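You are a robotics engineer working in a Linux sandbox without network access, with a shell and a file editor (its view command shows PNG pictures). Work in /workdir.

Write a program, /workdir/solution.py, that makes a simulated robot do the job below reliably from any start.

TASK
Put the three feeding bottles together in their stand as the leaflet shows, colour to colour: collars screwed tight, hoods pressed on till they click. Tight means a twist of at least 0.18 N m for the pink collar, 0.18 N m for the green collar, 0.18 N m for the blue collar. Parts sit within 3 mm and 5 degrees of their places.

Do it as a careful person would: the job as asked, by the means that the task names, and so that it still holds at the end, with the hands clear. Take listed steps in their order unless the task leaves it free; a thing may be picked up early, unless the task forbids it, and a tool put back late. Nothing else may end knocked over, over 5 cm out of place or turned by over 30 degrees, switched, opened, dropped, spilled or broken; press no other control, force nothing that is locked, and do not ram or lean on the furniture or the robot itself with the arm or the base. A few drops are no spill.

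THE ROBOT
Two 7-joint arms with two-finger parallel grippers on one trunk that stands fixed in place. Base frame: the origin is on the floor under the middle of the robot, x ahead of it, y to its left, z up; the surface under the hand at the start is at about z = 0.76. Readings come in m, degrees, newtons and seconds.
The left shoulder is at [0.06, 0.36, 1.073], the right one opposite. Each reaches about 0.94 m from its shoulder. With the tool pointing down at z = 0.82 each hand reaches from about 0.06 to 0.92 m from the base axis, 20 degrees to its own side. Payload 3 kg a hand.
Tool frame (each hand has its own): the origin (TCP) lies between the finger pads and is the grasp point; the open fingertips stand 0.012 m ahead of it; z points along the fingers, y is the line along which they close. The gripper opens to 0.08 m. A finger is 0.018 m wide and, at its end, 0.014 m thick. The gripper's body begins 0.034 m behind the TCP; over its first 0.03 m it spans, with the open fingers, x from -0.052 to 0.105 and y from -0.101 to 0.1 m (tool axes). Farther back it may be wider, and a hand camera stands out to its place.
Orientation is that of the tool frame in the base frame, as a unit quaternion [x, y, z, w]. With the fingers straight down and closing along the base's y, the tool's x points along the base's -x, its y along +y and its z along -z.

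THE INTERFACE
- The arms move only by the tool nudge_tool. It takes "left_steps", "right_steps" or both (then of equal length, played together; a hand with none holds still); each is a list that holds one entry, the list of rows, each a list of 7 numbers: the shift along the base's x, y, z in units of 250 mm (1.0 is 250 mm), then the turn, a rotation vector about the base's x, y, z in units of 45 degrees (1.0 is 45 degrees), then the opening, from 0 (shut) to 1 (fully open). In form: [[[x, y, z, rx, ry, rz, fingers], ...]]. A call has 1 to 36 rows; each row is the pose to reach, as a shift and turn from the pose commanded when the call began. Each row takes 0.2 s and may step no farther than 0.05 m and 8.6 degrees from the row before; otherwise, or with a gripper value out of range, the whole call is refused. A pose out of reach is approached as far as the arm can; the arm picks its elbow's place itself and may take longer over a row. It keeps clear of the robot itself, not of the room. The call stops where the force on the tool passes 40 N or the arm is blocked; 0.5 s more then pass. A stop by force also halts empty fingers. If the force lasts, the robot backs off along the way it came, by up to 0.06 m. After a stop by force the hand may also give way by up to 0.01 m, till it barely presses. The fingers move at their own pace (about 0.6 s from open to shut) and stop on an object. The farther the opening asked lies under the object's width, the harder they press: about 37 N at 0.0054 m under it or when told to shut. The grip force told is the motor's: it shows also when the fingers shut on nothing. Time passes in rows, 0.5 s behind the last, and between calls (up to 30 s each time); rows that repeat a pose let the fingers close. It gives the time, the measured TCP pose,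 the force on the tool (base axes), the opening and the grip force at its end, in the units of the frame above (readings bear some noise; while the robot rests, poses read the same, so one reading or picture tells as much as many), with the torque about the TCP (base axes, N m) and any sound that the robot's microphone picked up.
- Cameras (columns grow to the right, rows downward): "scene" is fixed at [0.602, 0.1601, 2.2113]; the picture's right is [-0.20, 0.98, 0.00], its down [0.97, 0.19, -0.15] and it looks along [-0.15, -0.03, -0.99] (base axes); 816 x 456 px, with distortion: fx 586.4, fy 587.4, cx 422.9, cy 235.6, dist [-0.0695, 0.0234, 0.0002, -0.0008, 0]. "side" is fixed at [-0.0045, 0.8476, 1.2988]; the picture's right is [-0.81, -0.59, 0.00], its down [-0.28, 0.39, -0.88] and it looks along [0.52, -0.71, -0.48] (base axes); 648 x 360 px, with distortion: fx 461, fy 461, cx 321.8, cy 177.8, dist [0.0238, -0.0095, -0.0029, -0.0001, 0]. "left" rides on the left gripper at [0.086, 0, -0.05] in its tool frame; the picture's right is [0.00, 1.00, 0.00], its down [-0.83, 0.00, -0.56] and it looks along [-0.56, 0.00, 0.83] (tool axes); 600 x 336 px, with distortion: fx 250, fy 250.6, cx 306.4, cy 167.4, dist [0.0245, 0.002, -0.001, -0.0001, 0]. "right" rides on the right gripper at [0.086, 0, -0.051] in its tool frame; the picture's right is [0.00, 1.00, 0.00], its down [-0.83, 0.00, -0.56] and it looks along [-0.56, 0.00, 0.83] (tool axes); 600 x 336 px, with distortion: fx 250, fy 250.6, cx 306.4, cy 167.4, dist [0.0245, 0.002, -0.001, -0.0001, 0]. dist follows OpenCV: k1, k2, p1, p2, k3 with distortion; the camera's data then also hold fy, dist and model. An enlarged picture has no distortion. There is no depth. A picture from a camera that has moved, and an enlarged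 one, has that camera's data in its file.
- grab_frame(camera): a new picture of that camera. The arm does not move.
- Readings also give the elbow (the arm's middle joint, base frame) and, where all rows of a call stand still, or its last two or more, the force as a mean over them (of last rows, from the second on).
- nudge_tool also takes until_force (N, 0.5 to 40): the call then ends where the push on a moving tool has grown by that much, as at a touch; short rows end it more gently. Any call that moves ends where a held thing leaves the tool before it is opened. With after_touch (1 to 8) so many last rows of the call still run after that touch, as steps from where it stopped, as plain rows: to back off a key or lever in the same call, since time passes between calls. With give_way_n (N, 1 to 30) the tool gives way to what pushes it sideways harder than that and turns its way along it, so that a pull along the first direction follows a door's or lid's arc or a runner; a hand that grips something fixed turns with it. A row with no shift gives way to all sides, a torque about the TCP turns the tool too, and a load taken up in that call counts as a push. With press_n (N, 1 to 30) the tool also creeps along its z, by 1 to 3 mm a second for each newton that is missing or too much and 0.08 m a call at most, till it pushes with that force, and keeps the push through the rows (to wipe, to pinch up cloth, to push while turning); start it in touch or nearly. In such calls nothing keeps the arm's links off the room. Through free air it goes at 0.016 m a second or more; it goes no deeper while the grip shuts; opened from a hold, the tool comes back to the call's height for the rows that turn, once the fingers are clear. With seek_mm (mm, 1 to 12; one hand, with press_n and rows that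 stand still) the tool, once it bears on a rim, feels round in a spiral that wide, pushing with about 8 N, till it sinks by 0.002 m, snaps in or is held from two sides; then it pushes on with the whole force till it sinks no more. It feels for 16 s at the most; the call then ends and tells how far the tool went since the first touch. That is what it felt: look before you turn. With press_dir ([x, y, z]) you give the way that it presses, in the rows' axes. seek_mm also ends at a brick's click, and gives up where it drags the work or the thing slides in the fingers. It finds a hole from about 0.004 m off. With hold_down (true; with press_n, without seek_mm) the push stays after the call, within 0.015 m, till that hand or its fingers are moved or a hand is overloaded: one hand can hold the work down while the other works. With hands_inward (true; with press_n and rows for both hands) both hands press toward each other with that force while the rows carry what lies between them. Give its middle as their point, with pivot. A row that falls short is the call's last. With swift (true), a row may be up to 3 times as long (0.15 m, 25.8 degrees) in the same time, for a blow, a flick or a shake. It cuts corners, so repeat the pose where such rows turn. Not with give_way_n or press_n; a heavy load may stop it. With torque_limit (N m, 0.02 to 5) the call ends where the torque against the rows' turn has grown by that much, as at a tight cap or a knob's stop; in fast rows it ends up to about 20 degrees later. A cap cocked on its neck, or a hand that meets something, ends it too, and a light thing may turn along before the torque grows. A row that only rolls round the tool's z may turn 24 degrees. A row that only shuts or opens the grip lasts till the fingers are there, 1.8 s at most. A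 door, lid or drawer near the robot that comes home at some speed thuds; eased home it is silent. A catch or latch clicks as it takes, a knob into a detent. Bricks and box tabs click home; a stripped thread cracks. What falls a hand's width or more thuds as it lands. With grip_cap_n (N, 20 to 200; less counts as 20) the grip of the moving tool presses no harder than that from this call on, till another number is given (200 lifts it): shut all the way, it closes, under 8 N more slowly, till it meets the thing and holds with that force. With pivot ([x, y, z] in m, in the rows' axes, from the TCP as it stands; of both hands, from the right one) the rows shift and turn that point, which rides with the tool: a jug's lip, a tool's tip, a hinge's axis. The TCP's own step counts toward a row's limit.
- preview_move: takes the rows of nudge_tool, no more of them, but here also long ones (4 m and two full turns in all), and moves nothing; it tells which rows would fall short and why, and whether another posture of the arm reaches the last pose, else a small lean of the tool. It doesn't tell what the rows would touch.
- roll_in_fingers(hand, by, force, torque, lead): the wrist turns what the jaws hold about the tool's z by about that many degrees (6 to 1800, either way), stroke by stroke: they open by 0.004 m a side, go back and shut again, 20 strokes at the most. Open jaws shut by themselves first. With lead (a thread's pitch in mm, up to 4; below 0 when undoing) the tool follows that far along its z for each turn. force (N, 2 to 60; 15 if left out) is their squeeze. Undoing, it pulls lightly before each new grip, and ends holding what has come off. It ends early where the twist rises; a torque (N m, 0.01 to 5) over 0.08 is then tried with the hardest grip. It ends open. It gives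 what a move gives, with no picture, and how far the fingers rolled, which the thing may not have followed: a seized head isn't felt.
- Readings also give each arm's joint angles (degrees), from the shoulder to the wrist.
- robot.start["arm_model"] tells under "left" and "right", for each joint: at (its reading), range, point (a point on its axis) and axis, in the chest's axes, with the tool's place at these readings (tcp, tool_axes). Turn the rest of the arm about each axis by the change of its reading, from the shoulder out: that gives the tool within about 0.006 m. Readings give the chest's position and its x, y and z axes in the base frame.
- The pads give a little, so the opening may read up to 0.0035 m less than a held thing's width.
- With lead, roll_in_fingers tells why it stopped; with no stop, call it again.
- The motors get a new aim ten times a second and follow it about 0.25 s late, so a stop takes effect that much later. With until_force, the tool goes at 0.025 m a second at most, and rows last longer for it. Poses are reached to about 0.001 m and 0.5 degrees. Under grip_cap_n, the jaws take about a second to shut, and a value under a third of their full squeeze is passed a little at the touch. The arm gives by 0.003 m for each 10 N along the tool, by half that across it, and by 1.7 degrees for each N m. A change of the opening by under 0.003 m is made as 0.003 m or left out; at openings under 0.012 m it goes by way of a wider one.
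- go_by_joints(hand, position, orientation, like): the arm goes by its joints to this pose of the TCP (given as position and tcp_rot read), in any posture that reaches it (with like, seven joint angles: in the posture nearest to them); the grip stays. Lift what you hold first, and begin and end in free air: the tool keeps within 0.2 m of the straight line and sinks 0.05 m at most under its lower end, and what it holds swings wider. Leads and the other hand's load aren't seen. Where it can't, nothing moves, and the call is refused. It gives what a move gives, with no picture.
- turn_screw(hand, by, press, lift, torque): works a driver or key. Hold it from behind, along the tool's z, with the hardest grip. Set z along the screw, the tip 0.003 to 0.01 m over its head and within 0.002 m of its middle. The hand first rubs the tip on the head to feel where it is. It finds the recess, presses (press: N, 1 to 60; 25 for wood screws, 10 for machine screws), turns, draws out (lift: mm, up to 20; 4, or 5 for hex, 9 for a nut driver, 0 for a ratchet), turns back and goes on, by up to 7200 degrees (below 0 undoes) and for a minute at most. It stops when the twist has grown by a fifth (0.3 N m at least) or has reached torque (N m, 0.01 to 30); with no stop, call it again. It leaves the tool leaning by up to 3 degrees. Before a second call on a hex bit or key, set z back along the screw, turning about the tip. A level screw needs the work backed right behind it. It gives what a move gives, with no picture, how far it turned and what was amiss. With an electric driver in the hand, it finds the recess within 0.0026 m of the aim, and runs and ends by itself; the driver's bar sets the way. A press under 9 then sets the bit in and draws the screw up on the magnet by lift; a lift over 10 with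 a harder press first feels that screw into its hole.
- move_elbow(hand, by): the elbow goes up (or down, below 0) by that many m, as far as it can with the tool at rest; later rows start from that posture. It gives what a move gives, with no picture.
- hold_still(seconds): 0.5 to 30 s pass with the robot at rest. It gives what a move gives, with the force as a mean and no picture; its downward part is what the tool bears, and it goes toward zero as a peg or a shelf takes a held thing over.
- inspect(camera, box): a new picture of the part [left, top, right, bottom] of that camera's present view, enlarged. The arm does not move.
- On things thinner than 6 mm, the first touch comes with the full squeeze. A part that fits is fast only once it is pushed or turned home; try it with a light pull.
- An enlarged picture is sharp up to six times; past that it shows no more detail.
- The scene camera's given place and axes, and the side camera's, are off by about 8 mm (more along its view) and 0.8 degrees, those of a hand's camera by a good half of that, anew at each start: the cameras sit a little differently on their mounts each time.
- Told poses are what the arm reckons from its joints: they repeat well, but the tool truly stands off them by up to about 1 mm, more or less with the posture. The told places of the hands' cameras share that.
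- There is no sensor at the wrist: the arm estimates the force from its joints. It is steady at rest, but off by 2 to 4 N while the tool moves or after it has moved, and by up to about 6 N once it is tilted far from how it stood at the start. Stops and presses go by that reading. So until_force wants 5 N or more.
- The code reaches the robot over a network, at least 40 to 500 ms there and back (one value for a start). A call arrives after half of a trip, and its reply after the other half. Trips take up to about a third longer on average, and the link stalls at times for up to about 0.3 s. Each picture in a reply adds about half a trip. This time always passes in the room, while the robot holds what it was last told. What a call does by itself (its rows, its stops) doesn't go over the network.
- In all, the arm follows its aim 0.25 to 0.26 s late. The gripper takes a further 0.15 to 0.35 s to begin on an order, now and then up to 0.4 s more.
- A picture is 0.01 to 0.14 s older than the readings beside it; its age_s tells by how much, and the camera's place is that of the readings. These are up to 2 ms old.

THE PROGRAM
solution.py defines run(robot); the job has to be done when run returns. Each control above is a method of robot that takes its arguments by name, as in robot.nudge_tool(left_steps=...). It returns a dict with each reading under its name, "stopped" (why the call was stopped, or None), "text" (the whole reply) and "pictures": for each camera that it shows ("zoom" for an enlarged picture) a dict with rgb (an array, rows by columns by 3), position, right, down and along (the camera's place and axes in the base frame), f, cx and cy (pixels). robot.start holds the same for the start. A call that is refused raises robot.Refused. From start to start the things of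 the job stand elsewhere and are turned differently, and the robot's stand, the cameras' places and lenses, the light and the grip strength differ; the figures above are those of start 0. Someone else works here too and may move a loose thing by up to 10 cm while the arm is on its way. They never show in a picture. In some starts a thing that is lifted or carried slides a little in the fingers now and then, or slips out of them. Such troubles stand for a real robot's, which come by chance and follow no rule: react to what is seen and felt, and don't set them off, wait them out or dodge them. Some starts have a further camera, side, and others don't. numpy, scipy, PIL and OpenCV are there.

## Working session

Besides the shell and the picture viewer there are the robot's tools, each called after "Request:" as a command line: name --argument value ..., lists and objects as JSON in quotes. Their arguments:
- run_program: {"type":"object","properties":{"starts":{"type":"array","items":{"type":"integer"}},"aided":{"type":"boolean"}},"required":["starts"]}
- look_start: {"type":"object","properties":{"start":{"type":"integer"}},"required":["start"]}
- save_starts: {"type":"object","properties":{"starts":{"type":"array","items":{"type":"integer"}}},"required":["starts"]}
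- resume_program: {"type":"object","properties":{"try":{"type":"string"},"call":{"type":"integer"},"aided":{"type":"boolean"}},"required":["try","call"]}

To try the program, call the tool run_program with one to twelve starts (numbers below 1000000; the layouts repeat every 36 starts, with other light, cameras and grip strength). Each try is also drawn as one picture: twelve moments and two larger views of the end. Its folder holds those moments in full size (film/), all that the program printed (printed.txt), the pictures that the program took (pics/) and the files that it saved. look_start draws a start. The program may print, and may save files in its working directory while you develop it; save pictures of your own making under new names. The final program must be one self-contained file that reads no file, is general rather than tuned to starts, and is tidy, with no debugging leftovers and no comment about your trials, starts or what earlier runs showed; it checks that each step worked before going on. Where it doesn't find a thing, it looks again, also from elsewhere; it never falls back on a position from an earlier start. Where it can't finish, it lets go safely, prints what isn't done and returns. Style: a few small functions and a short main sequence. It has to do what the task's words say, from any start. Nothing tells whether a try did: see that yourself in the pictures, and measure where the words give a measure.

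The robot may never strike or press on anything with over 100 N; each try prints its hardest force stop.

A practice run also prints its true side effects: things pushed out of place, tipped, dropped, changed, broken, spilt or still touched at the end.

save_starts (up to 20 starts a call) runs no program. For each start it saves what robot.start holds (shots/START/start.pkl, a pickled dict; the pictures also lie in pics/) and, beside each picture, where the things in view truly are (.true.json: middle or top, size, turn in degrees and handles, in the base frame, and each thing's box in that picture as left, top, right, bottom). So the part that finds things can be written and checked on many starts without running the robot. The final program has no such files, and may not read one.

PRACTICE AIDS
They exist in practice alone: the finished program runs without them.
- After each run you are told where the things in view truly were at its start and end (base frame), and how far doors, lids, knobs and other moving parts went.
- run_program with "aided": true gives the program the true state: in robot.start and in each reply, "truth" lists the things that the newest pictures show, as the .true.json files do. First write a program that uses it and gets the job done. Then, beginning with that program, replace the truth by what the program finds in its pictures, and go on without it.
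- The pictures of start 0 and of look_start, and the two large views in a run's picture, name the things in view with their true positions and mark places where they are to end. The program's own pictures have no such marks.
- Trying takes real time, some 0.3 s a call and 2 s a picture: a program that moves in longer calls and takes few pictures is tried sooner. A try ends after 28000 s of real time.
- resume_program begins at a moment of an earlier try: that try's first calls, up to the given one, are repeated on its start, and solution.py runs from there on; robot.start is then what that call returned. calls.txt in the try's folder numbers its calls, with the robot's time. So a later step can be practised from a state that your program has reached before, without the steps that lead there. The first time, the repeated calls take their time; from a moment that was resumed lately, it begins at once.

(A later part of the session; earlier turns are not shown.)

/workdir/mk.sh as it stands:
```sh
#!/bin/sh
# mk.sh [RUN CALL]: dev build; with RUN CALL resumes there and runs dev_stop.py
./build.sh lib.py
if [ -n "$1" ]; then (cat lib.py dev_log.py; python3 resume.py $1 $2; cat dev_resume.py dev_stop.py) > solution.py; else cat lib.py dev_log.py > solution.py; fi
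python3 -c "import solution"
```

```bash
cd /workdir; ./mk.sh; cat src/a_head.py src/b_shapes.py src/c_view.py src/d_find.py
```

```text
"""Assemble three feeding bottles in their stand: bottles, vent tubes, teats, collars, hoods."""
import contextlib
import copy
import itertools
from collections import Counter
from dataclasses import dataclass, replace
from functools import partial

import cv2
import numpy as np
from scipy.spatial import ConvexHull, KDTree
from scipy.spatial.transform import Rotation

TABLE = 0.76
UP = np.array([0.0, 0.0, 1.0])
LEVEL = np.array([1.0, 1.0, 0.0])
COLOURS = ("pink", "green", "blue")


def unit(v):
    return v / np.linalg.norm(v, axis=-1, keepdims=True)


def turn(vector):
    """Rotation matrix of a rotation vector in radians."""
    return Rotation.from_rotvec(vector).as_matrix()


def aligning(a, b):
    """The least rotation that takes the direction a to b."""
    axis = np.cross(a, b)
    return turn(axis * np.arctan2(np.linalg.norm(axis), a @ b) / (np.linalg.norm(axis) + 1e-12))


def heading(degrees):
    return np.array([np.cos(np.radians(degrees)), np.sin(np.radians(degrees)), 0.0])


def azimuth(direction):
    return np.degrees(np.arctan2(direction[1], direction[0]))


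def pointing(yaw, tilt=0.0):
    """Tool axes with the fingers down, leant forward by tilt and then turned by yaw (degrees)."""
    return Rotation.from_euler("ZY", [yaw, -tilt], degrees=True).as_matrix() @ np.diag([-1.0, 1.0, -1.0])


def turned(*profiles):
    """Convex pieces of a solid of revolution, each given by (height, radius) pairs in mm."""
    angles = np.linspace(0, 2 * np.pi, 48, endpoint=False)
    return [np.array([[r * np.cos(a), r * np.sin(a), h] for h, r in profile for a in angles]) / 1000 for profile in profiles]


def box(xs, ys, zs):
    """Corners of a box, given by its spans in mm."""
    return np.array(list(itertools.product(xs, ys, zs))) / 1000


SHAPES = {
    "ring": turned([(10, 34.5), (32, 34.5)]),
    "bottle": turned([(0, 27.3), (85, 27.8), (98, 20.7)], [(98, 20.7), (114, 20.7)]),
    "tube": turned([(0, 4), (74, 4)], [(74, 4), (88, 16), (99, 16)], [(99, 20), (102, 20)]),
    "flange": turned([(99, 20), (102, 20)]),
    "teat": turned([(0, 11.5), (4.7, 11.5)], [(4.7, 20), (7.9, 20)], [(7.9, 14.4), (15.7, 14.4), (22, 13), (25.7, 10.8), (30.7, 5.7)],
                   [(30.7, 5.2), (37.7, 5.8), (44.2, 2.6)]),
    "nipple": turned([(11, 14.4), (15.7, 14.4), (22, 13), (25.7, 10.8), (30.7, 5.7)], [(30.7, 5.2), (37.7, 5.8), (44.2, 2.6)]),
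    "collar": turned([(0, 27), (11.3, 27)], [(11.3, 24), (19.3, 24)]),
    "ledge": turned([(18, 17)]),
    "core": turned([(8, 7), (18, 7), (28, 7)]),
    "hood": turned([(0, 27), (4, 27), (20, 26.2), (32, 25), (42, 21), (48, 16.5), (49.5, 12)]),
    "stand": [box((-130, 130), (-44, 44), (0, 10))],
    "rack": [box((-110, 110), (-35, 35), (0, 10))] + [turned([(10, 11), (42, 11)])[0] + [x, 0, 0] for x in (-0.075, 0, 0.075)],
    "leaflet": [np.array([[x, y, z] for y in (-0.215, 0.215) for x, z in ((-0.09, 0), (0.064, 0.266), (0.09, 0))])],
}
SHAPES["squeezed teat"] = [piece * [1, 0.73, 1] for piece in SHAPES["teat"]]


def hand_shape(opening):
    """Convex pieces of the gripper in its tool frame; the two fingers come first."""
    gap = 500 * opening
    finger = np.vstack([box((-9, 9), (gap, gap + 14), (-8, 12)), box((-11, 11), (gap + 6, gap + 26), (-34,))])
    return [finger, finger * [1, -1, 1], np.vstack([box((-19, 19), (-101, 101), (-34,)), box((-31, 31), (-103, 103), (-70, -100))]),
            box((-52, -28), (-25, 25), (-45, -85)), box((68, 105), (-16, 16), (-34, -70)), box((28, 80), (-12, 12), (-55, -100)),
            turned([(-100, 46), (-150, 46)])[0]]


@dataclass(eq=False)
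class Thing:
    """A rigid thing: the middle of its foot, and its axes with z from foot to top.

    match is the share of its outline that was seen; worked counts the steps done on it since it was put in place.
    """
    kind: str
    colour: str
    place: np.ndarray
    frame: np.ndarray
    match: float = 0.0
    worked: int = 0

    def __str__(self):
        return f"{self.colour} {self.kind}" if self.colour in COLOURS else self.kind

    def pieces(self):
        return [piece @ self.frame.T + self.place for piece in SHAPES[self.kind]]

    def at(self, height):
        return self.place + height * self.frame[:, 2]

    def middle(self):
        heights = np.vstack(SHAPES[self.kind])[:, 2]
        return self.at((heights.min() + heights.max()) / 2)

    def lean(self):
        """Degrees between its axis and the vertical."""
        return np.degrees(np.arccos(np.clip(self.frame[2, 2], -1, 1)))

    def placed(self, place, frame):
        """The thing, known in a frame at this pose, in the outer frame."""
        return self.moved(place, frame, np.zeros(3))

    def within(self, place, frame):
        """The thing in a frame at this pose."""
        return self.moved(-place, frame.T, place)

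    def moved(self, shift, spin, pivot):
        return replace(self, place=spin @ (self.place - pivot) + pivot + shift, frame=spin @ self.frame)
TABLE_MIDDLE = np.dstack([*np.mgrid[0.36:0.6:0.004, -0.35:0.6:0.004], np.full((60, 238), TABLE)])


def chroma(rgb):
    logs = np.log(cv2.GaussianBlur(rgb.astype(np.float32), (0, 0), 0.9) + 6)
    return logs[..., [0, 2]] - logs[..., 1:2]


def wood_chroma(rgb, pixels):
    """Colour of the table top, the commonest among the pixels that are not overexposed; all other colours are judged against it."""
    values = sample(np.dstack([chroma(rgb), np.float32(rgb.max(2))]), pixels, (np.nan,) * 3).reshape(-1, 3)
    values = values[values[:, 2] <= max(246, np.nanpercentile(values[:, 2], 20)), :2]
    wood = values[KDTree(values).query_ball_point(values[::20], 0.04, return_length=True).argmax() * 20]
    for _ in range(3):
        wood = values[np.linalg.norm(values - wood, axis=1) < 0.04].mean(0)
    return wood


def tints(rgb, wood):
    """For each colour a picture that is about 1 or more where it shows and 0 elsewhere."""
    red, blue = np.moveaxis(chroma(rgb) - wood, -1, 0)
    warm, pale = 0.86 * red + 0.5 * blue, 0.86 * blue - 0.5 * red
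    wedges = {"pink": (warm - 0.04, 1.5 * (0.48 - pale), 3 * pale + 0.1),
              "green": (-warm - 0.05, 1.5 * (0.5 - pale), 3 * pale + 0.15),
              "blue": (pale - 0.29, 2.5 * (0.17 - warm), 2 * warm + 1.1),
              "purple": (warm - 0.08, 1.5 * (pale - 0.33)),
              "amber": (-1.4 * pale - 0.04, warm + 0.45),
              "white": (1.1 * pale - 0.04, 2 * (0.5 - pale), 0.4 - 2 * np.abs(warm)),
              "wood": (0.4 - 2.5 * np.hypot(warm, pale),)}
    return {name: np.maximum(0, np.minimum.reduce(wedge)) / np.float32(0.2) for name, wedge in wedges.items()}


def sample(image, pixels, outside=0.0):
    return cv2.remap(image, np.float32(pixels), None, cv2.INTER_LINEAR, borderMode=cv2.BORDER_CONSTANT, borderValue=outside)


def paint(image, corners, value):
    cv2.fillConvexPoly(image, cv2.convexHull(np.int32(np.clip(corners, -8000, 8000) * 8)), value, shift=3)


class View:
    """A picture of a hand's camera; mount is that camera's error (shift and turn along its own axes)."""

    def __init__(self, picture, wood, mount):
        self.told = np.array(picture["position"]), np.array([picture[k] for k in ("right", "down", "along")]).T
        self.f, self.centre = picture["f"], np.array([picture["cx"], picture["cy"]])
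        self.remount(mount)
        self.wood = wood_chroma(picture["rgb"], self.project(TABLE_MIDDLE)) if wood is None else wood
        self.hues = np.float32(picture["rgb"] - 0.75 * picture["rgb"].mean(2, keepdims=True))
        self.tints = tints(picture["rgb"], self.wood)
        self.clear = np.ones(picture["rgb"].shape[:2], np.float32)

    def remount(self, mount):
        eye, axes = self.told
        self.eye, self.axes = eye + axes @ mount[:3], axes @ turn(mount[3:])

    def project(self, points):
        local = (points - self.eye) @ self.axes
        return self.centre + self.f * local[..., :2] / np.maximum(local[..., 2:], 0.01)

    def hiding(self, pieces):
        """The view with all that these pieces cover marked as unseen."""
        view, clear = copy.copy(self), np.ones_like(self.clear)
        for piece in pieces:
            paint(clear, self.project(piece), 0)
        view.clear = self.clear * cv2.erode(clear, np.ones((9, 9)))
        return view

    def within(self, place, frame):
        """The whole view, in a frame at this pose."""
        view = copy.copy(self)
        view.eye, view.axes, view.clear = (self.eye - place) @ frame, frame.T @ self.axes, np.ones_like(self.clear)
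        return view

    def outline(self, thing):
        """Points on the thing's outline (base frame) and the outward normals there (in the picture)."""
        points, normals, hulls = [], [], []
        for piece in thing.pieces():
            hull = cv2.convexHull(np.float32(self.project(piece)), returnPoints=False).ravel()
            corners = piece[np.append(hull, hull[0])]
            sides = np.diff(self.project(corners), axis=0)
            lengths = np.linalg.norm(sides, axis=1) + 1e-9
            outward = sides[:, ::-1] * [1, -1] / lengths[:, None]
            stops = np.arange(0, lengths.sum(), max(2.0, lengths.sum() / 150))
            side, part = np.divmod(np.interp(stops, np.append(0, lengths.cumsum()), np.arange(len(corners))) * 0.999999, 1)
            side = side.astype(int)
            points.append(corners[side] + part[:, None] * (corners[side + 1] - corners[side]))
            normals.append(outward[side])
            hulls.append((outward, (outward * self.project(corners[1:])).sum(1)))
        points, normals = np.vstack(points), np.vstack(normals)
        beside = self.project(points) + 0.2 * normals
        free = np.all([(beside @ outward.T > bounds).any(1) for outward, bounds in hulls], 0)
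        return points[free], normals[free]

    def edges(self, thing, reach):
        """For the outline's points in view: the pixels to the edge that shows (nan if none), and how a shift changes that."""
        points, normals = self.outline(thing)
        pixels, normals = self.project(points)[:, None], normals[:, None]
        steps = np.arange(-reach - 3, reach + 2.1, 0.5)[:, None]
        tint = sample(self.tints[thing.colour], pixels + steps * normals, np.nan)
        drop = np.nan_to_num(tint[:, :-6] - tint[:, 6:])
        best = np.nan_to_num(np.minimum(drop, 1.5) - tint[:, 6:] - 0.4 * (steps[3:-3, 0] / reach) ** 2, nan=-9).argmax(1)
        across = steps[3 + best, None] + np.arange(-2.5, 4.1, 0.5)[:, None]
        colours = sample(self.hues, pixels + across * normals)
        colours = colours - colours[:, -2:].mean(1, keepdims=True)
        inner = colours[:, :2].mean(1, keepdims=True)
        cover = np.clip((colours * inner).sum(2) / ((inner ** 2).sum(2) + 1), 0, 1)
        gaps = np.where(drop[np.arange(len(best)), best] > 0.25, across[:, 0, 0] - 0.25 + 0.5 * cover.sum(1), np.nan)
        local = (points - self.eye) @ self.axes
        pulls = np.c_[normals[:, 0], -(normals[:, 0] * local[:, :2]).sum(1) / local[:, 2]] * self.f / local[:, 2:] @ self.axes.T
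        seen = sample(self.clear, pixels + [[-3], [3]] * normals).min(1) > 0.99
        return points[seen], gaps[seen], pulls[seen]


SLIDES = (0.01, 0.01, 0, 0, 0, 0.1)
FLOATS = (0.01, 0.01, 0.005, 0.1, 0.1, 0.1)
SWINGS = (0.005, 0.001, 0.005, 0, 0.1, 0)
SHIFTS = (0.005, 0.001, 0.005, 0, 0, 0)
SINKS = (0, 0.001, 0.005, 0, 0, 0)
MOUNT = (0.004, 0.004, 0.008, 0.008, 0.008, 0.008)


def fit(things, views, freedom=SLIDES, reach=0.008, mount=None):
    """Moves things as one body till their outlines lie on the edges seen; given a camera's mount, refines that as well."""
    spread = np.append(freedom, np.zeros(6) if mount is None else MOUNT)
    for span in np.geomspace(reach, 0.0015, 5):
        pivot, rows, misses, scales = things[0].middle(), [], [], []
        for view, thing in itertools.product(views, things):
            detail = view.f / np.linalg.norm(thing.middle() - view.eye)
            points, gaps, pulls = view.edges(thing, max(2, round(span * detail)))
            rows.append(np.c_[pulls, np.cross(points - pivot, pulls), -pulls @ view.axes, -np.cross(points - view.eye, pulls) @ view.axes])
            misses.append(gaps)
            scales.append(np.full(len(gaps), max(0.7, span * detail / 4)))
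        rows, misses, scales = np.vstack(rows) * spread, np.nan_to_num(np.concatenate(misses), nan=1e3), np.concatenate(scales)
        step, known = np.zeros(12), np.append(np.zeros(6), np.zeros(6) if mount is None else mount / MOUNT)
        for width in (8, 6, 4, 3, 3):
            weights = np.maximum(0, 1 - ((misses - rows @ step) / (width * scales)) ** 2) ** 2 / (3 * scales) ** 2
            step = np.linalg.solve(rows.T * weights @ rows + np.eye(12), rows.T @ (weights * misses) - known)
        left, step = misses - rows @ step, step * spread
        things = [thing.moved(step[:3], turn(step[3:6]), pivot) for thing in things]
        if mount is not None:
            mount += step[6:]
            for view in views:
                view.remount(mount)
    match = (np.abs(left) < 2 * scales).sum() / max(len(left), 30)
    return [replace(thing, match=match) for thing in things]
CELL = 0.004
CORNER = np.array([0.05, -0.7])
GRID = CORNER + CELL * np.moveaxis(np.mgrid[:270, :390], 0, -1)


def overhead(views, colour, z):
    """Map of how surely the views show a colour at height z."""
    total, count = 0, 0.3
    for view in views:
        pixels = view.project(np.dstack([GRID, np.full(GRID.shape[:2], z)]))
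        total = total + sample(np.minimum(view.tints[colour], 1) * view.clear, pixels)
        count = count + sample(view.clear, pixels)
    return total / count


def footprint(thing, shape, corner):
    mask = np.zeros(shape, np.float32)
    for piece in thing.pieces():
        paint(mask, (piece[:, 1::-1] - corner[::-1]) / CELL, 1)
    return mask


def likeness(seen, thing):
    """Map of how well the thing's footprint, shifted there from the origin, fits a colour map."""
    half = int(np.abs(np.vstack(thing.pieces())[:, :2]).max() / CELL) + 6
    inside = footprint(thing, (2 * half + 1,) * 2, np.full(2, -half * CELL))
    around = cv2.dilate(inside, np.ones((9, 9))) - cv2.dilate(inside, np.ones((3, 3)))
    return cv2.filter2D(seen, -1, inside / inside.sum() - 0.6 * around / around.sum(), borderType=cv2.BORDER_CONSTANT)


def find_stand(views):
    """The three rings, in a row on their white plate."""
    maps = {colour: likeness(overhead(views, colour, TABLE + 0.025), Thing("ring", colour, np.zeros(3), np.eye(3))) for colour in COLOURS}
    white, guesses = overhead(views, "white", TABLE + 0.01), []
    for yaw in range(0, 180, 4):
        frame, offsets = turn(np.radians(yaw) * UP), np.outer((-1, 0, 1), 0.086 * heading(yaw))
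        plate = likeness(white, Thing("stand", "white", np.zeros(3), frame))
        for order in itertools.permutations(COLOURS):
            score = plate + 2 * np.minimum.reduce([np.roll(maps[c], -np.int32(np.round(o[:2] / CELL)), (0, 1)) for c, o in zip(order, offsets)])
            middle = np.append(GRID.reshape(-1, 2)[score.argmax()], TABLE)
            guesses.append((score.max(), [Thing("ring", c, middle + o, frame) for c, o in zip(order, offsets)]))
    guesses.sort(key=lambda guess: -guess[0])
    found = []
    while guesses and len(found) < 3:
        found.append(fit(guesses[0][1], views, reach=0.015))
        guesses = [guess for guess in guesses if np.linalg.norm(guess[1][1].place - guesses[0][1][1].place) > 0.03]
    return max(found, key=lambda rings: rings[0].match)


def find_table(views):
    """Lowest and highest corner of the table top, which stands in a corner of the room."""
    wood = overhead(views, "wood", TABLE) > 0.4
    back = np.flatnonzero(wood.sum(1) * CELL > 0.25).max()
    right = np.flatnonzero(wood[back - 80:back].mean(0) > 0.4).min()
    x, y = GRID[back, right]
    return np.array([x - 0.55, y]), np.array([x, y + 1.1])


def resting(kind, colour, leans, yaws, floor=TABLE):
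    """The thing with its middle over the origin and lying on a floor, in each of these attitudes (degrees)."""
    things = [Thing(kind, colour, np.zeros(3), Rotation.from_euler("ZY", angles, degrees=True).as_matrix())
              for angles in itertools.product(yaws, leans)]
    return [replace(t, place=np.append(-t.middle()[:2], floor - np.vstack(t.pieces())[:, 2].min())) for t in things]


def find(views, attitudes, allowed, freedom=SLIDES, tries=6, height=None):
    """Fits of a thing at the likeliest allowed places, either way round; the best first."""
    seen = overhead(views, attitudes[0].colour, height or attitudes[0].middle()[2])
    scores = np.array([likeness(seen, attitude) for attitude in attitudes])
    peaks, found = scores.max(0) * allowed, []
    for _ in range(tries):
        if peaks.max() > 0.12:
            row, column = np.unravel_index(peaks.argmax(), peaks.shape)
            best = scores[:, row, column].argmax()
            for k in {best, (best + len(attitudes) // 2) % len(attitudes)} if attitudes[0].colour in COLOURS else {best}:
                found += fit([replace(attitudes[k], place=attitudes[k].place + np.append(GRID[row, column], 0))], views, freedom, 0.014)
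            cv2.circle(peaks, (int(column), int(row)), 8, 0, -1)
    return sorted(found, key=lambda thing: -thing.match)


def judged(part, views):
    """The part, with its match lowered by the table that shows in a collar's ledge or a hood's core."""
    if part.kind not in ("collar", "hood"):
        return part
    points = np.array(replace(part, kind="ledge" if part.kind == "collar" else "core").pieces())
    bare, seen = np.sum([[sample(image, view.project(points)).sum() for image in (view.clear * (view.tints[part.colour] < 0.3), view.clear)]
                         for view in views], 0)
    return replace(part, match=part.match - min(0.3, 2 * bare / (seen + 1)))


def revised(part, views):
    """The part as judged, and propped up if it fits far better so."""
    part = judged(part, views)
    if abs(part.frame[2, 2]) > 0.9999 and 0.3 < part.match < 0.85:
        propped = judged(*fit([part], views, FLOATS), views)
        if propped.match > max(0.8, part.match + 0.12) and np.vstack(propped.pieces())[:, 2].min() > TABLE - 0.003:
            return replace(propped, match=propped.match - 0.1)
    return part


def overlap(one, other):
    """The share of the smaller of two things' footprints that lies in the larger."""
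    masks = [footprint(thing, GRID.shape[:2], CORNER) for thing in (one, other)]
    return (masks[0] * masks[1]).sum() / max(1, min(mask.sum() for mask in masks))
```

```bash
cd /workdir; cat src/e_chain.py src/f_arm.py src/g_room.py
```

```text
class Chain:
    """Kinematics of one arm, for many postures at once (joint angles in radians)."""

    def __init__(self, model, chest):
        self.at, (self.low, self.high) = np.radians(model["at"]), np.radians(model["range"]).T
        self.points, self.axes = np.array(model["point"]) + chest, unit(np.array(model["axis"]))
        self.tcp, self.tool = np.array(model["tcp"]) + chest, np.array(model["tool_axes"]).T
        self.cross = [np.cross(np.eye(3), axis) for axis in self.axes]
        self.least, self.most = self.low + 0.12, self.high - 0.12
        self.least[3], self.most[3] = 0.68, self.high[3] - 0.07

    def forward(self, q):
        """Points and axes of the joints, and place and axes of the tool."""
        R, t = np.tile(np.eye(3), (len(q), 1, 1)), np.zeros((len(q), 3))
        points, axes = [], []
        for angle, point, axis, K in zip((q - self.at).T[:, :, None, None], self.points, self.axes, self.cross):
            points.append(R @ point + t)
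            axes.append(R @ axis)
            R = R @ (np.eye(3) + np.sin(angle) * K + (1 - np.cos(angle)) * (K @ K))
            t = points[-1] - R @ point
        return np.stack(points, 1), np.stack(axes, 1), R @ self.tcp + t, R @ self.tool

    def toward(self, q, places, frames, stiff, pull=0.0):
        """One damped step of the joints toward poses, and by how much these were missed before it."""
        points, axes, tcp, R = self.forward(q)
        miss = np.concatenate([places - tcp, 0.3 * Rotation.from_matrix(frames @ R.transpose(0, 2, 1)).as_rotvec()], 1)
        J = np.concatenate([np.cross(axes, tcp[:, None] - points), 0.3 * axes], 2)
        change = np.linalg.solve(J @ J.transpose(0, 2, 1) + stiff[..., None] * np.eye(7), J @ miss[:, :, None] + pull)[:, :, 0]
        return q + change / np.maximum(1, np.abs(change).max(1, keepdims=True) / 0.5), np.linalg.norm(miss, axis=1)

    def refine(self, start, places, frames):
        """Postures near the given ones, with the elbow swung about as far aside, that reach the poses; and which of them do reach."""
        q = start
        for step in range(31):
            leash = 0.02 * np.eye(7)[2] * (step < 22)
            stiff = leash + (0.004 if step < 22 else 0.0002) + 5.0 * ((q <= self.least) | (q >= self.most)) * (step % 3 > 0)
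            q, miss = self.toward(q, places, frames, stiff, (leash * (start - q))[:, :, None])
            q = np.clip(q, self.least, self.most)
        return q, miss < 0.001

    def follow(self, q, shift, count):
        """The postures that the robot takes as tools shift in even steps, and which come before a joint's end or a jump."""
        (places, frames), postures, smooth = self.forward(q)[2:], [q], [np.ones(len(q), bool)]
        least, most = np.minimum(self.least - 0.06, q), np.maximum(self.most + 0.06, q)
        for share in np.linspace(0, 1, count)[1:]:
            for _ in range(4):
                q, miss = self.toward(q, places + share * shift, frames, np.full(7, 0.0002))
            smooth.append(smooth[-1] & (miss < 0.003) & ((least <= q) & (q <= most) & (np.abs(q - postures[-1]) < 0.4)).all(1))
            postures.append(q)
        return np.array(postures), np.array(smooth)

    def strain(self, q):
        """How awkward postures are: elbow swung aside, wrist twisted, joints near their ends."""
        near_end = np.maximum(0, 0.45 - np.minimum(q - self.low, self.high - q))
        twist = 0.1 * q[..., 4] ** 2 + 10 * np.maximum(0, np.abs(q[..., 4]) - 2.0) ** 2
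        return q[..., 2] ** 2 + twist + 12 * (near_end ** 2).sum(-1) + 0.3 * np.maximum(0, 1.1 - q[..., 3])

    def inverse(self, places, frames, swivel=0.0):
        """The easiest posture for each pose, and its strain (infinite if out of reach); near the shoulder the elbow may swing wide."""
        middle, reach = (self.low[6] + self.high[6]) / 2, places - 0.2 * frames[:, :, 2] - self.points[0]
        swivels = (swivel, -1.3, 1.3) if np.linalg.norm(places[:, :2] - self.points[0, :2], axis=1).min() < 0.28 else (swivel,)
        seeds = np.array([[0, 0.2 + 0.8 * abs(aside), aside, 1.9, twist, 1.0, middle + roll]
                          for aside in swivels for twist in (-1.2, 1.2) for roll in (-1.9, 0, 1.9)])
        q = np.tile(seeds, (len(places), 1, 1))
        q[:, :, 0] = (self.axes[0, 2] * np.arctan2(reach[:, 1], reach[:, 0]))[:, None] - seeds[:, 2]
        q, reached = self.refine(q.reshape(-1, 7), places.repeat(len(seeds), 0), frames.repeat(len(seeds), 0))
        strain = np.where(reached, self.strain(q), np.inf).reshape(len(places), -1)
        return q.reshape(len(places), -1, 7)[np.arange(len(places)), strain.argmin(1)], strain.min(1)


class Trouble(Exception):
    """A step did not go as it should."""


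@dataclass(eq=False)
class Pose:
    """A pose of the tool with the posture that reaches it and what it costs in awkwardness and lack of room."""
    place: np.ndarray
    frame: np.ndarray
    posture: np.ndarray
    opening: float = 0.08
    cost: float = 0.0
    number: int = 0


class Arm:
    """One arm with its gripper and camera.

    load is the part that it holds, in the tool frame, and swings tells that it was taken lying, so that it may pivot in the jaws;
    home is the pose in which it waits, keep_off the space that the other arm fills in its own, and walls the empty room;
    way_back is a pose that it came through, if it has just been blocked;
    strain is how far the tool has been pushed off its commanded place;
    whim is how much chance may sway the choice of its poses, so that a step that keeps failing is tried in other ways.
    """

    def __init__(self, robot, side, readings):
        self.robot, self.side, self.readings = robot, side, readings
        self.chain = Chain(robot.start["arm_model"][side], np.array(robot.start["chest position"]))
        self.inward = 1 if side == "right" else -1
        self.opening, self.mount, self.strain = 0.08, np.zeros(6), np.zeros(3)
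        self.load = self.wood = self.home = self.keep_off = self.way_back = None
        self.walls = Room([], None)
        self.whim, self.clicked, self.swings = 0.0, False, False
        self.lens = View(robot.start["pictures"][side], np.zeros(2), self.mount).within(*self.pose())

    def read(self, name):
        return np.array(self.readings[f"{self.side}_{name}"], float)

    def pose(self):
        return self.read("position"), Rotation.from_quat(self.read("tcp_rot")).as_matrix()

    def width(self):
        return float(self.read("gripper_width"))

    def posture(self):
        return np.radians(self.read("joint angles"))

    def stance(self):
        return Pose(*self.pose(), self.posture())

    def held(self):
        """The load in the base frame."""
        return self.load.placed(*self.pose())

    def hold(self, part):
        """Takes note of a part as the load, which the jaws have centred between them."""
        load, flat = part.within(*self.pose()), np.array([1, 0, 1])
        along, axis = -load.place @ load.frame[:, 2], unit(load.frame[:, 2] * flat)
        axes = np.array([np.cross([0, 1, 0], axis), [0, 1, 0], axis]).T
        self.load, self.swings = replace(load, place=load.at(along) * flat - along * axis, frame=axes), 30 < part.lean() < 150

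    def check_load(self, view):
        """Takes note if the load has sunk or swung in the jaws, and tells whether it is known how it sits there."""
        load, view = self.load, view.within(*self.pose())
        model = replace(load, kind="squeezed teat") if load.kind == "teat" else load
        if not self.swings:
            seen, = fit([replace(model, place=np.zeros(3), frame=np.eye(3))], [view.within(load.place, load.frame)], SINKS, 0.012)
            if seen.match > 0.4 and seen.place[2] * self.held().frame[2, 2] < -0.0015:
                self.load = replace(load, place=load.at(seen.place[2] - 0.001))
            if seen.match > 0.6 and load.kind != "bottle":
                self.load.place[1] = np.clip(load.place[1] + 0.8 * seen.place[1], -0.002, 0.002)
            return True
        best, = fit([model], [view], SHIFTS, 0.012)
        down, needed = -self.pose()[1][2] * [1, 0, 1], best.match + 0.12
        for drop, angle in itertools.product((0, 0.007), np.radians(range(-60, 61, 15))) if best.match < 0.8 else ():
            seen, = fit([model.moved(drop * down, turn([0, angle, 0]), np.zeros(3))], [view], SWINGS, 0.012)
            best = seen if seen.match > max(needed, best.match) else best
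        if best.match > 0.5 and np.linalg.norm(best.place - load.place) > 0.003:
            self.load = replace(best, kind=load.kind, place=best.place * [1, 0, 1])
        return best.match > 0.65

    def order(self, control, **arguments):
        before, reply = self.stance(), getattr(self.robot, control)(**arguments)
        self.readings.update(reply)
        self.way_back = self.halfway(before, self.stance()) if "blocked" in (reply["stopped"] or "") else None
        self.strain, self.clicked = np.zeros(3), bool(self.load) and (self.clicked or "heard: snap" in reply["text"])
        if "left the tool" in (reply["stopped"] or "") or self.load and self.width() < 0.004:
            lost, self.load = self.load, None
            raise Trouble(f"the {lost or 'part'} slipped out of the fingers")
        if reply["stopped"] and not {"until_force", "torque_limit", "seek_mm"} & set(arguments):
            raise Trouble(reply["stopped"])
        return reply

    def nudge(self, shift=(0, 0, 0), spin=(0, 0, 0), rows=1, **options):
        """Shifts (m) and turns (degrees) the tool in even rows, and lets it come to rest."""
        whole, ease = np.append(np.divide(shift, 0.25), np.divide(spin, 45)), np.append(self.strain / 0.25, np.zeros(3))
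        steps = [[*(ease + whole * min(1, k / rows)).tolist(), self.opening / 0.08] for k in range(1, rows + 2)]
        return self.order("nudge_tool", **{f"{self.side}_steps": [steps]}, **options)

    def glide(self, place, frame=None, pace=0.02, **options):
        """Goes straight to a pose; pace is the length of a row."""
        now, axes = self.pose()
        spin = Rotation.from_matrix((axes if frame is None else frame) @ axes.T).as_rotvec(degrees=True)
        rows = max(np.linalg.norm(place - now) / pace, np.linalg.norm(spin) / 7, 1)
        reply = self.nudge(place - now, spin, min(35, int(np.ceil(rows))), **options)
        if not reply["stopped"] and np.linalg.norm(self.pose()[0] - place) > 0.007:
            raise Trouble("the arm fell short of its aim")
        return reply

    def touch(self, place):
        """Goes gently toward a place; tells whether something was met on the way."""
        return bool(self.glide(place, pace=0.005, until_force=7)["stopped"])

    def press(self, force, turn_by=0, rows=6, shift=(0, 0, 0), **options):
        """Pushes straight down with a force, turning about the vertical meanwhile; the next other move takes the push off."""
        self.strain = np.zeros(3)
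        reply = self.nudge(shift, turn_by * UP, rows, press_n=force, press_dir=[0, 0, -1], **options)
        if not reply["stopped"]:
            self.strain = 0.0006 * max(0, self.read("contact_force")[2]) * UP
        return reply

    def jaws(self, opening, **options):
        if self.strain.any():
            self.nudge()
        self.opening, before = float(np.clip(opening, 0, 0.08)), self.pose()[0]
        self.nudge(**options)
        if np.linalg.norm(self.pose()[0] - before) > 0.002 and opening == 0:
            self.strain = self.pose()[0] - before

    def halfway(self, start, goal):
        """The pose between two others in a move by the joints."""
        posture = (start.posture + goal.posture) / 2
        return Pose(*(value[0] for value in self.chain.forward(posture[None])[2:]), posture)

    def strays(self, goal):
        """Whether the tool would get so far off the straight line, in a move by the joints, that the robot may choose a way of its own."""
        places = self.chain.forward(np.linspace(self.posture(), goal.posture, 24))[2]
        line = np.linspace(places[0], places[-1], 24)
        return KDTree(line).query(places)[0].max() > 0.13 or places[:, 2].min() < line[:, 2].min() - 0.03

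    def swing(self, pose, splits=3):
        """Goes to a pose by the joints; in stages if that way is far from straight, or refused as a whole."""
        try:
            if not (splits and self.strays(pose)):
                return self.order("go_by_joints", hand=self.side, position=pose.place.tolist(), like=np.degrees(pose.posture).tolist(),
                                  orientation=Rotation.from_matrix(pose.frame).as_quat().tolist())
        except self.robot.Refused:
            if not splits:
                raise
        for stage in (self.halfway(self.stance(), pose), pose):
            self.swing(stage, splits - 1)

    def look(self, *things):
        """A picture from the hand's camera, enlarged on the given things."""
        place, frame = self.pose()
        low, high = np.zeros(2), np.array(self.lens.clear.shape[::-1])
        if things:
            pixels = self.lens.project((np.vstack([p for thing in things for p in thing.pieces()]) - place) @ frame)
            low, high = np.clip(pixels.min(0) - 24, 0, high - 48), np.clip(pixels.max(0) + 24, 48, high)
        picture = self.robot.inspect(camera=self.side, box=np.int32([*low, *high]).tolist())["pictures"]["zoom"]
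        view, own = View(picture, self.wood, self.mount), hand_shape(self.width())[:2] + (self.load.pieces() if self.load else [])
        self.wood = view.wood
        return view.hiding([piece @ frame.T + place for piece in own])
BALL = 0.06
POST = np.array([-0.18, 0.0])


def skin(pieces):
    """Points about 7 mm apart on the surfaces of convex pieces."""
    points = []
    for piece in pieces:
        count = int(np.ptp(piece, axis=0).max() / 0.006) + 2
        mix = np.array([(i, j, count - i - j) for i in range(count + 1) for j in range(count + 1 - i)]) / count
        points.append((mix @ piece[ConvexHull(piece).simplices]).reshape(-1, 3))
    points = np.vstack(points)
    return np.vstack([points[np.unique(np.round(points / 0.007) @ [1, 1e3, 1e6], return_index=True)[1]], *pieces[:2]])


def balls(arm, postures):
    """Middles of the balls that fill the arm: six from elbow to wrist, two behind the gripper, three in it, four at the shoulder."""
    joints, axes, places, frames = arm.chain.forward(postures)
    shoulder, elbow, wrist, across = joints[:, 1], joints[:, 3], joints[:, 5], 0.065 * arm.inward * axes[:, 5]
    links = [elbow + 0.07 * axes[:, 3], elbow - 0.07 * axes[:, 3], (elbow + wrist) / 2, (elbow + 2 * wrist) / 3 + across, wrist + across, wrist]
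    hand = [(0, 0, -0.25), (0, 0, -0.19), (0.04, 0, -0.05), (0, 0.05, -0.05), (0, -0.05, -0.05)]
    base = [shoulder + 0.07 * axes[:, 1], shoulder - 0.07 * axes[:, 1], (shoulder + elbow) / 2, shoulder - 0.12 * UP]
    return np.stack(links + [places + frames @ point for point in hand] + base, 1)


def apart(some, others):
    """The least gap between two arms' balls, for each posture of the first."""
    return np.linalg.norm(some[:, :, None] - others, axis=3).min((1, 2)) - 2 * BALL


class Room:
    """How much free space there is round the things and the walls; all that lies under a thing counts as filled."""

    def __init__(self, things, table):
        tops = np.zeros(GRID.shape[:2])
        for piece in (piece for thing in things for piece in thing.pieces()):
            mask = np.zeros(tops.shape, np.uint8)
            paint(mask, (piece[:, 1::-1] - CORNER[::-1]) / CELL, 1)
            roofs = ConvexHull(piece).equations
            roofs = roofs[roofs[:, 2] > 0.2]
            heights = (-(GRID[mask > 0] @ roofs[:, :2].T + roofs[:, 3]) / roofs[:, 2]).min(1)
            tops[mask > 0] = np.maximum(tops[mask > 0], heights)
        if table:
            self.near_edge = table[0][0]
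            tops[(GRID[..., 0] > table[1][0]) | (GRID[..., 1] < table[0][1] - 0.145)] = 3
        self.free = np.array([cv2.distanceTransform(np.uint8(tops < TABLE + CELL * (layer + 0.5)), cv2.DIST_L2, 5) for layer in range(75)]) * CELL

    def gap(self, points, limit):
        """Distance from the points to the nearest obstacle, as far as limit."""
        cells = np.int32(np.round((points - np.append(CORNER, TABLE)) / CELL))
        rows, columns = np.moveaxis(np.clip(cells[..., :2], 0, np.array(GRID.shape[:2]) - 1), -1, 0)
        gaps = np.minimum(limit, 3 * (points[..., 2] - TABLE - 0.002))
        for down in range(int(limit / CELL)):
            layers = np.clip(cells[..., 2] - down, 0, len(self.free) - 1)
            gaps = np.minimum(gaps, np.hypot(self.free[layers, rows, columns], down * CELL))
        return gaps

    def link_gap(self, arm, postures):
        links = balls(arm, postures)[:, :8]
        return np.min([self.gap(links, 0.1), links[..., 2] - TABLE, np.linalg.norm(links[..., :2] - POST, axis=2) - 0.03], (0, 2)) - BALL

    def hand_gap(self, places, frames, opening, load=None):
        hand = skin(hand_shape(opening) + (load.pieces() if load else []))
        return self.gap(hand @ frames.transpose(0, 2, 1) + places[:, None], 0.04).min(1)

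    def margin(self, arm, postures, opening, load=None):
        """For each posture the least gap that the hand, its load and the links leave."""
        return np.minimum(self.hand_gap(*arm.chain.forward(postures)[2:], opening, load), self.link_gap(arm, postures))


def ranked(arm, room, places, frames, opening, costs=0.0, rise=0.0, swivel=0.0):
    """Those of the poses that the arm reaches, and can rise from, without touching anything; the best first."""
    def arm_gap(postures):
        return 0.55 * np.minimum(room.link_gap(arm, postures), apart(balls(arm, postures), arm.keep_off))

    margins = room.hand_gap(np.array(places), np.array(frames), opening)
    free = np.flatnonzero(margins > 0.003)
    if not len(free):
        return []
    places, frames, costs = np.array(places)[free], np.array(frames)[free], np.broadcast_to(costs, margins.shape)[free]
    postures, strains = arm.chain.inverse(places, frames, swivel)
    raised, smooth = arm.chain.follow(postures, rise * UP, 2 + int(rise / 0.03))
    margins = (smooth[-1] & (strains < np.inf)) * np.minimum.reduce([margins[free], arm_gap(postures), arm_gap(raised[-1])])
    across = np.maximum(0, arm.inward * (places[:, 1] - 0.14) - 0.14)
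    costs = costs + strains + 5 * np.maximum(0, 1 - margins / 0.022) ** 3 + 20 * across + 0.04 * np.abs(postures - arm.posture()).sum(1)
    costs += 2 * np.maximum(0, np.abs(raised[-1] - postures).max(1) - 0.2 - 2.5 * rise) + arm.whim * np.random.random(len(costs))
    return [Pose(places[k], frames[k], postures[k], opening, costs[k], free[k]) for k in np.argsort(costs) if margins[k] > 0.003]


def shifted(arm, pose, shift, room=None):
    """The pose shifted as far as the arm follows, clear of the walls and the other arm; given a room, clear of it and at ease."""
    count = 8 + int(np.linalg.norm(shift) / 0.025)
    postures, good = (values[:, 0] for values in arm.chain.follow(pose.posture[None], np.array(shift), count))
    gaps = np.minimum(arm.walls.link_gap(arm, postures), apart(balls(arm, postures), arm.keep_off))
    good &= gaps >= min(0.008, gaps[0] - 0.001)
    if room:
        good &= room.margin(arm, postures, arm.width(), arm.load) > 0.018
        good &= arm.chain.strain(postures) < arm.chain.strain(pose.posture) + 0.5
    last = max(0, good.cumprod().sum() - 1)
    return replace(pose, place=pose.place + np.multiply(shift, last / (count - 1)), posture=postures[last])


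def drawn_back(arm, pose):
    """The pose from which a hand comes to a grip on a stack, and to which it withdraws."""
    return shifted(arm, shifted(arm, pose, -0.04 * pose.frame[:, 2]), 0.1 * UP)


def slide(arm, pose):
    """Shifts the tool, at a gentle pace, to the place of a pose."""
    shift = pose.place - arm.pose()[0]
    if np.linalg.norm(shift) > 0.003:
        arm.nudge(shift, rows=min(35, 1 + int(np.linalg.norm(shift) / 0.022)))


def rise(arm, by):
    """Lifts the tool straight up, as far as the arm reaches."""
    slide(arm, shifted(arm, arm.stance(), max(0, by) * UP))


def level_way(arm, room, aim):
    """The poses of the level way over the table, straight or round a corner, that ends nearest to an aim."""
    start = arm.stance()
    shift = (aim - start.place) * LEVEL
    end = shifted(arm, start, shift, room)
    ways = [(np.linalg.norm((aim - end.place) * LEVEL), [end])]
    for share, aside in itertools.product((0.15, 0.5, 0.85), (0.07, -0.07, 0.13, -0.13)) if ways[0][0] > 0.14 else ():
        corner = shifted(arm, start, share * shift + aside * np.cross(UP, unit(shift)), room)
        if corner.place[0] > min(start.place[0], room.near_edge + 0.06):
            end = shifted(arm, corner, (aim - corner.place) * LEVEL, room)
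            ways.append((np.linalg.norm((aim - end.place) * LEVEL) + 0.3 * abs(aside), [corner, end]))
    return min(ways, key=lambda way: way[0])[1]


def carry(arm, room, aim):
    """Takes a load toward a place, lifting it only as far as it takes to clear what lies on the way."""
    for height in (0.03, 0.07, 0.145):
        climb = TABLE + height - np.vstack(arm.held().pieces())[:, 2].min()
        if climb > -0.015 and np.linalg.norm((aim - arm.pose()[0]) * LEVEL) > 0.02:
            rise(arm, climb)
            for pose in level_way(arm, room, aim):
                slide(arm, pose)
    rise(arm, aim[2] - arm.pose()[0][2])


def detours(arm, start, goal):
    """Lists of poses that lead from a start to a goal: straight, over the top or round the arm's own side."""
    yield [goal]
    poses = start, arm.halfway(start, goal), goal
    for far, aside, height in ((0.8, 0, max(start.place[2], goal.place[2]) + 0.06), (0.48, 0, 1.2), (0.48, 0.15, 1.0), (0.48, 0.15, 1.2)):
        first, between, last = (shifted(arm, pose, [min(0, far - pose.place[0]), -arm.inward * aside, max(0, height - pose.place[2])])
                                for pose in poses)
        yield from ([between, goal], [first, goal], [last, goal], [first, last, goal])


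def route(arm, room, others, start, goal):
    """The poses by which an arm best gets to a goal past the things and the other arm's balls, and by how much they lack room."""
    ways = []
    for way in detours(arm, start, goal):
        legs = [np.linspace(a.posture, b.posture, 30) for a, b in zip([start, *way], way)]
        gaps = np.minimum(room.margin(arm, np.vstack(legs), arm.width(), arm.load), apart(balls(arm, np.vstack(legs)), others))
        wanted = np.minimum(0.02, np.minimum(gaps[0] + 0.003 * np.arange(len(gaps)), gaps[-1] + 0.003 * np.arange(len(gaps))[::-1]))
        lack = min(0.01, gaps[0], gaps[-1]) - gaps.min()
        cost = (wanted - gaps).max() + 2 * max(0, lack) + 0.002 * len(legs)
        ways.append((cost, way, lack))
        if cost < 0.007:
            break
    return min(ways, key=lambda option: option[0])[1:]


def travel(arm, other, room, goal):
    """Goes to a pose in free air; where there is no way, it looks for one from farther up and out."""
    for _ in range(4):
        way, lack = route(arm, room, balls(other, other.posture()[None]), arm.stance(), goal)
        if lack < 0.005:
            for pose in way:
                arm.swing(pose)
            return
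        rise(arm, min(0.04, 1.1 - arm.pose()[0][2]))
        slide(arm, shifted(arm, arm.stance(), np.clip([0.48, 0.1 - 0.2 * arm.inward, 0] - arm.pose()[0], -0.06, 0.06) * LEVEL, room))
    raise Trouble("there is no free way for the arm")
```

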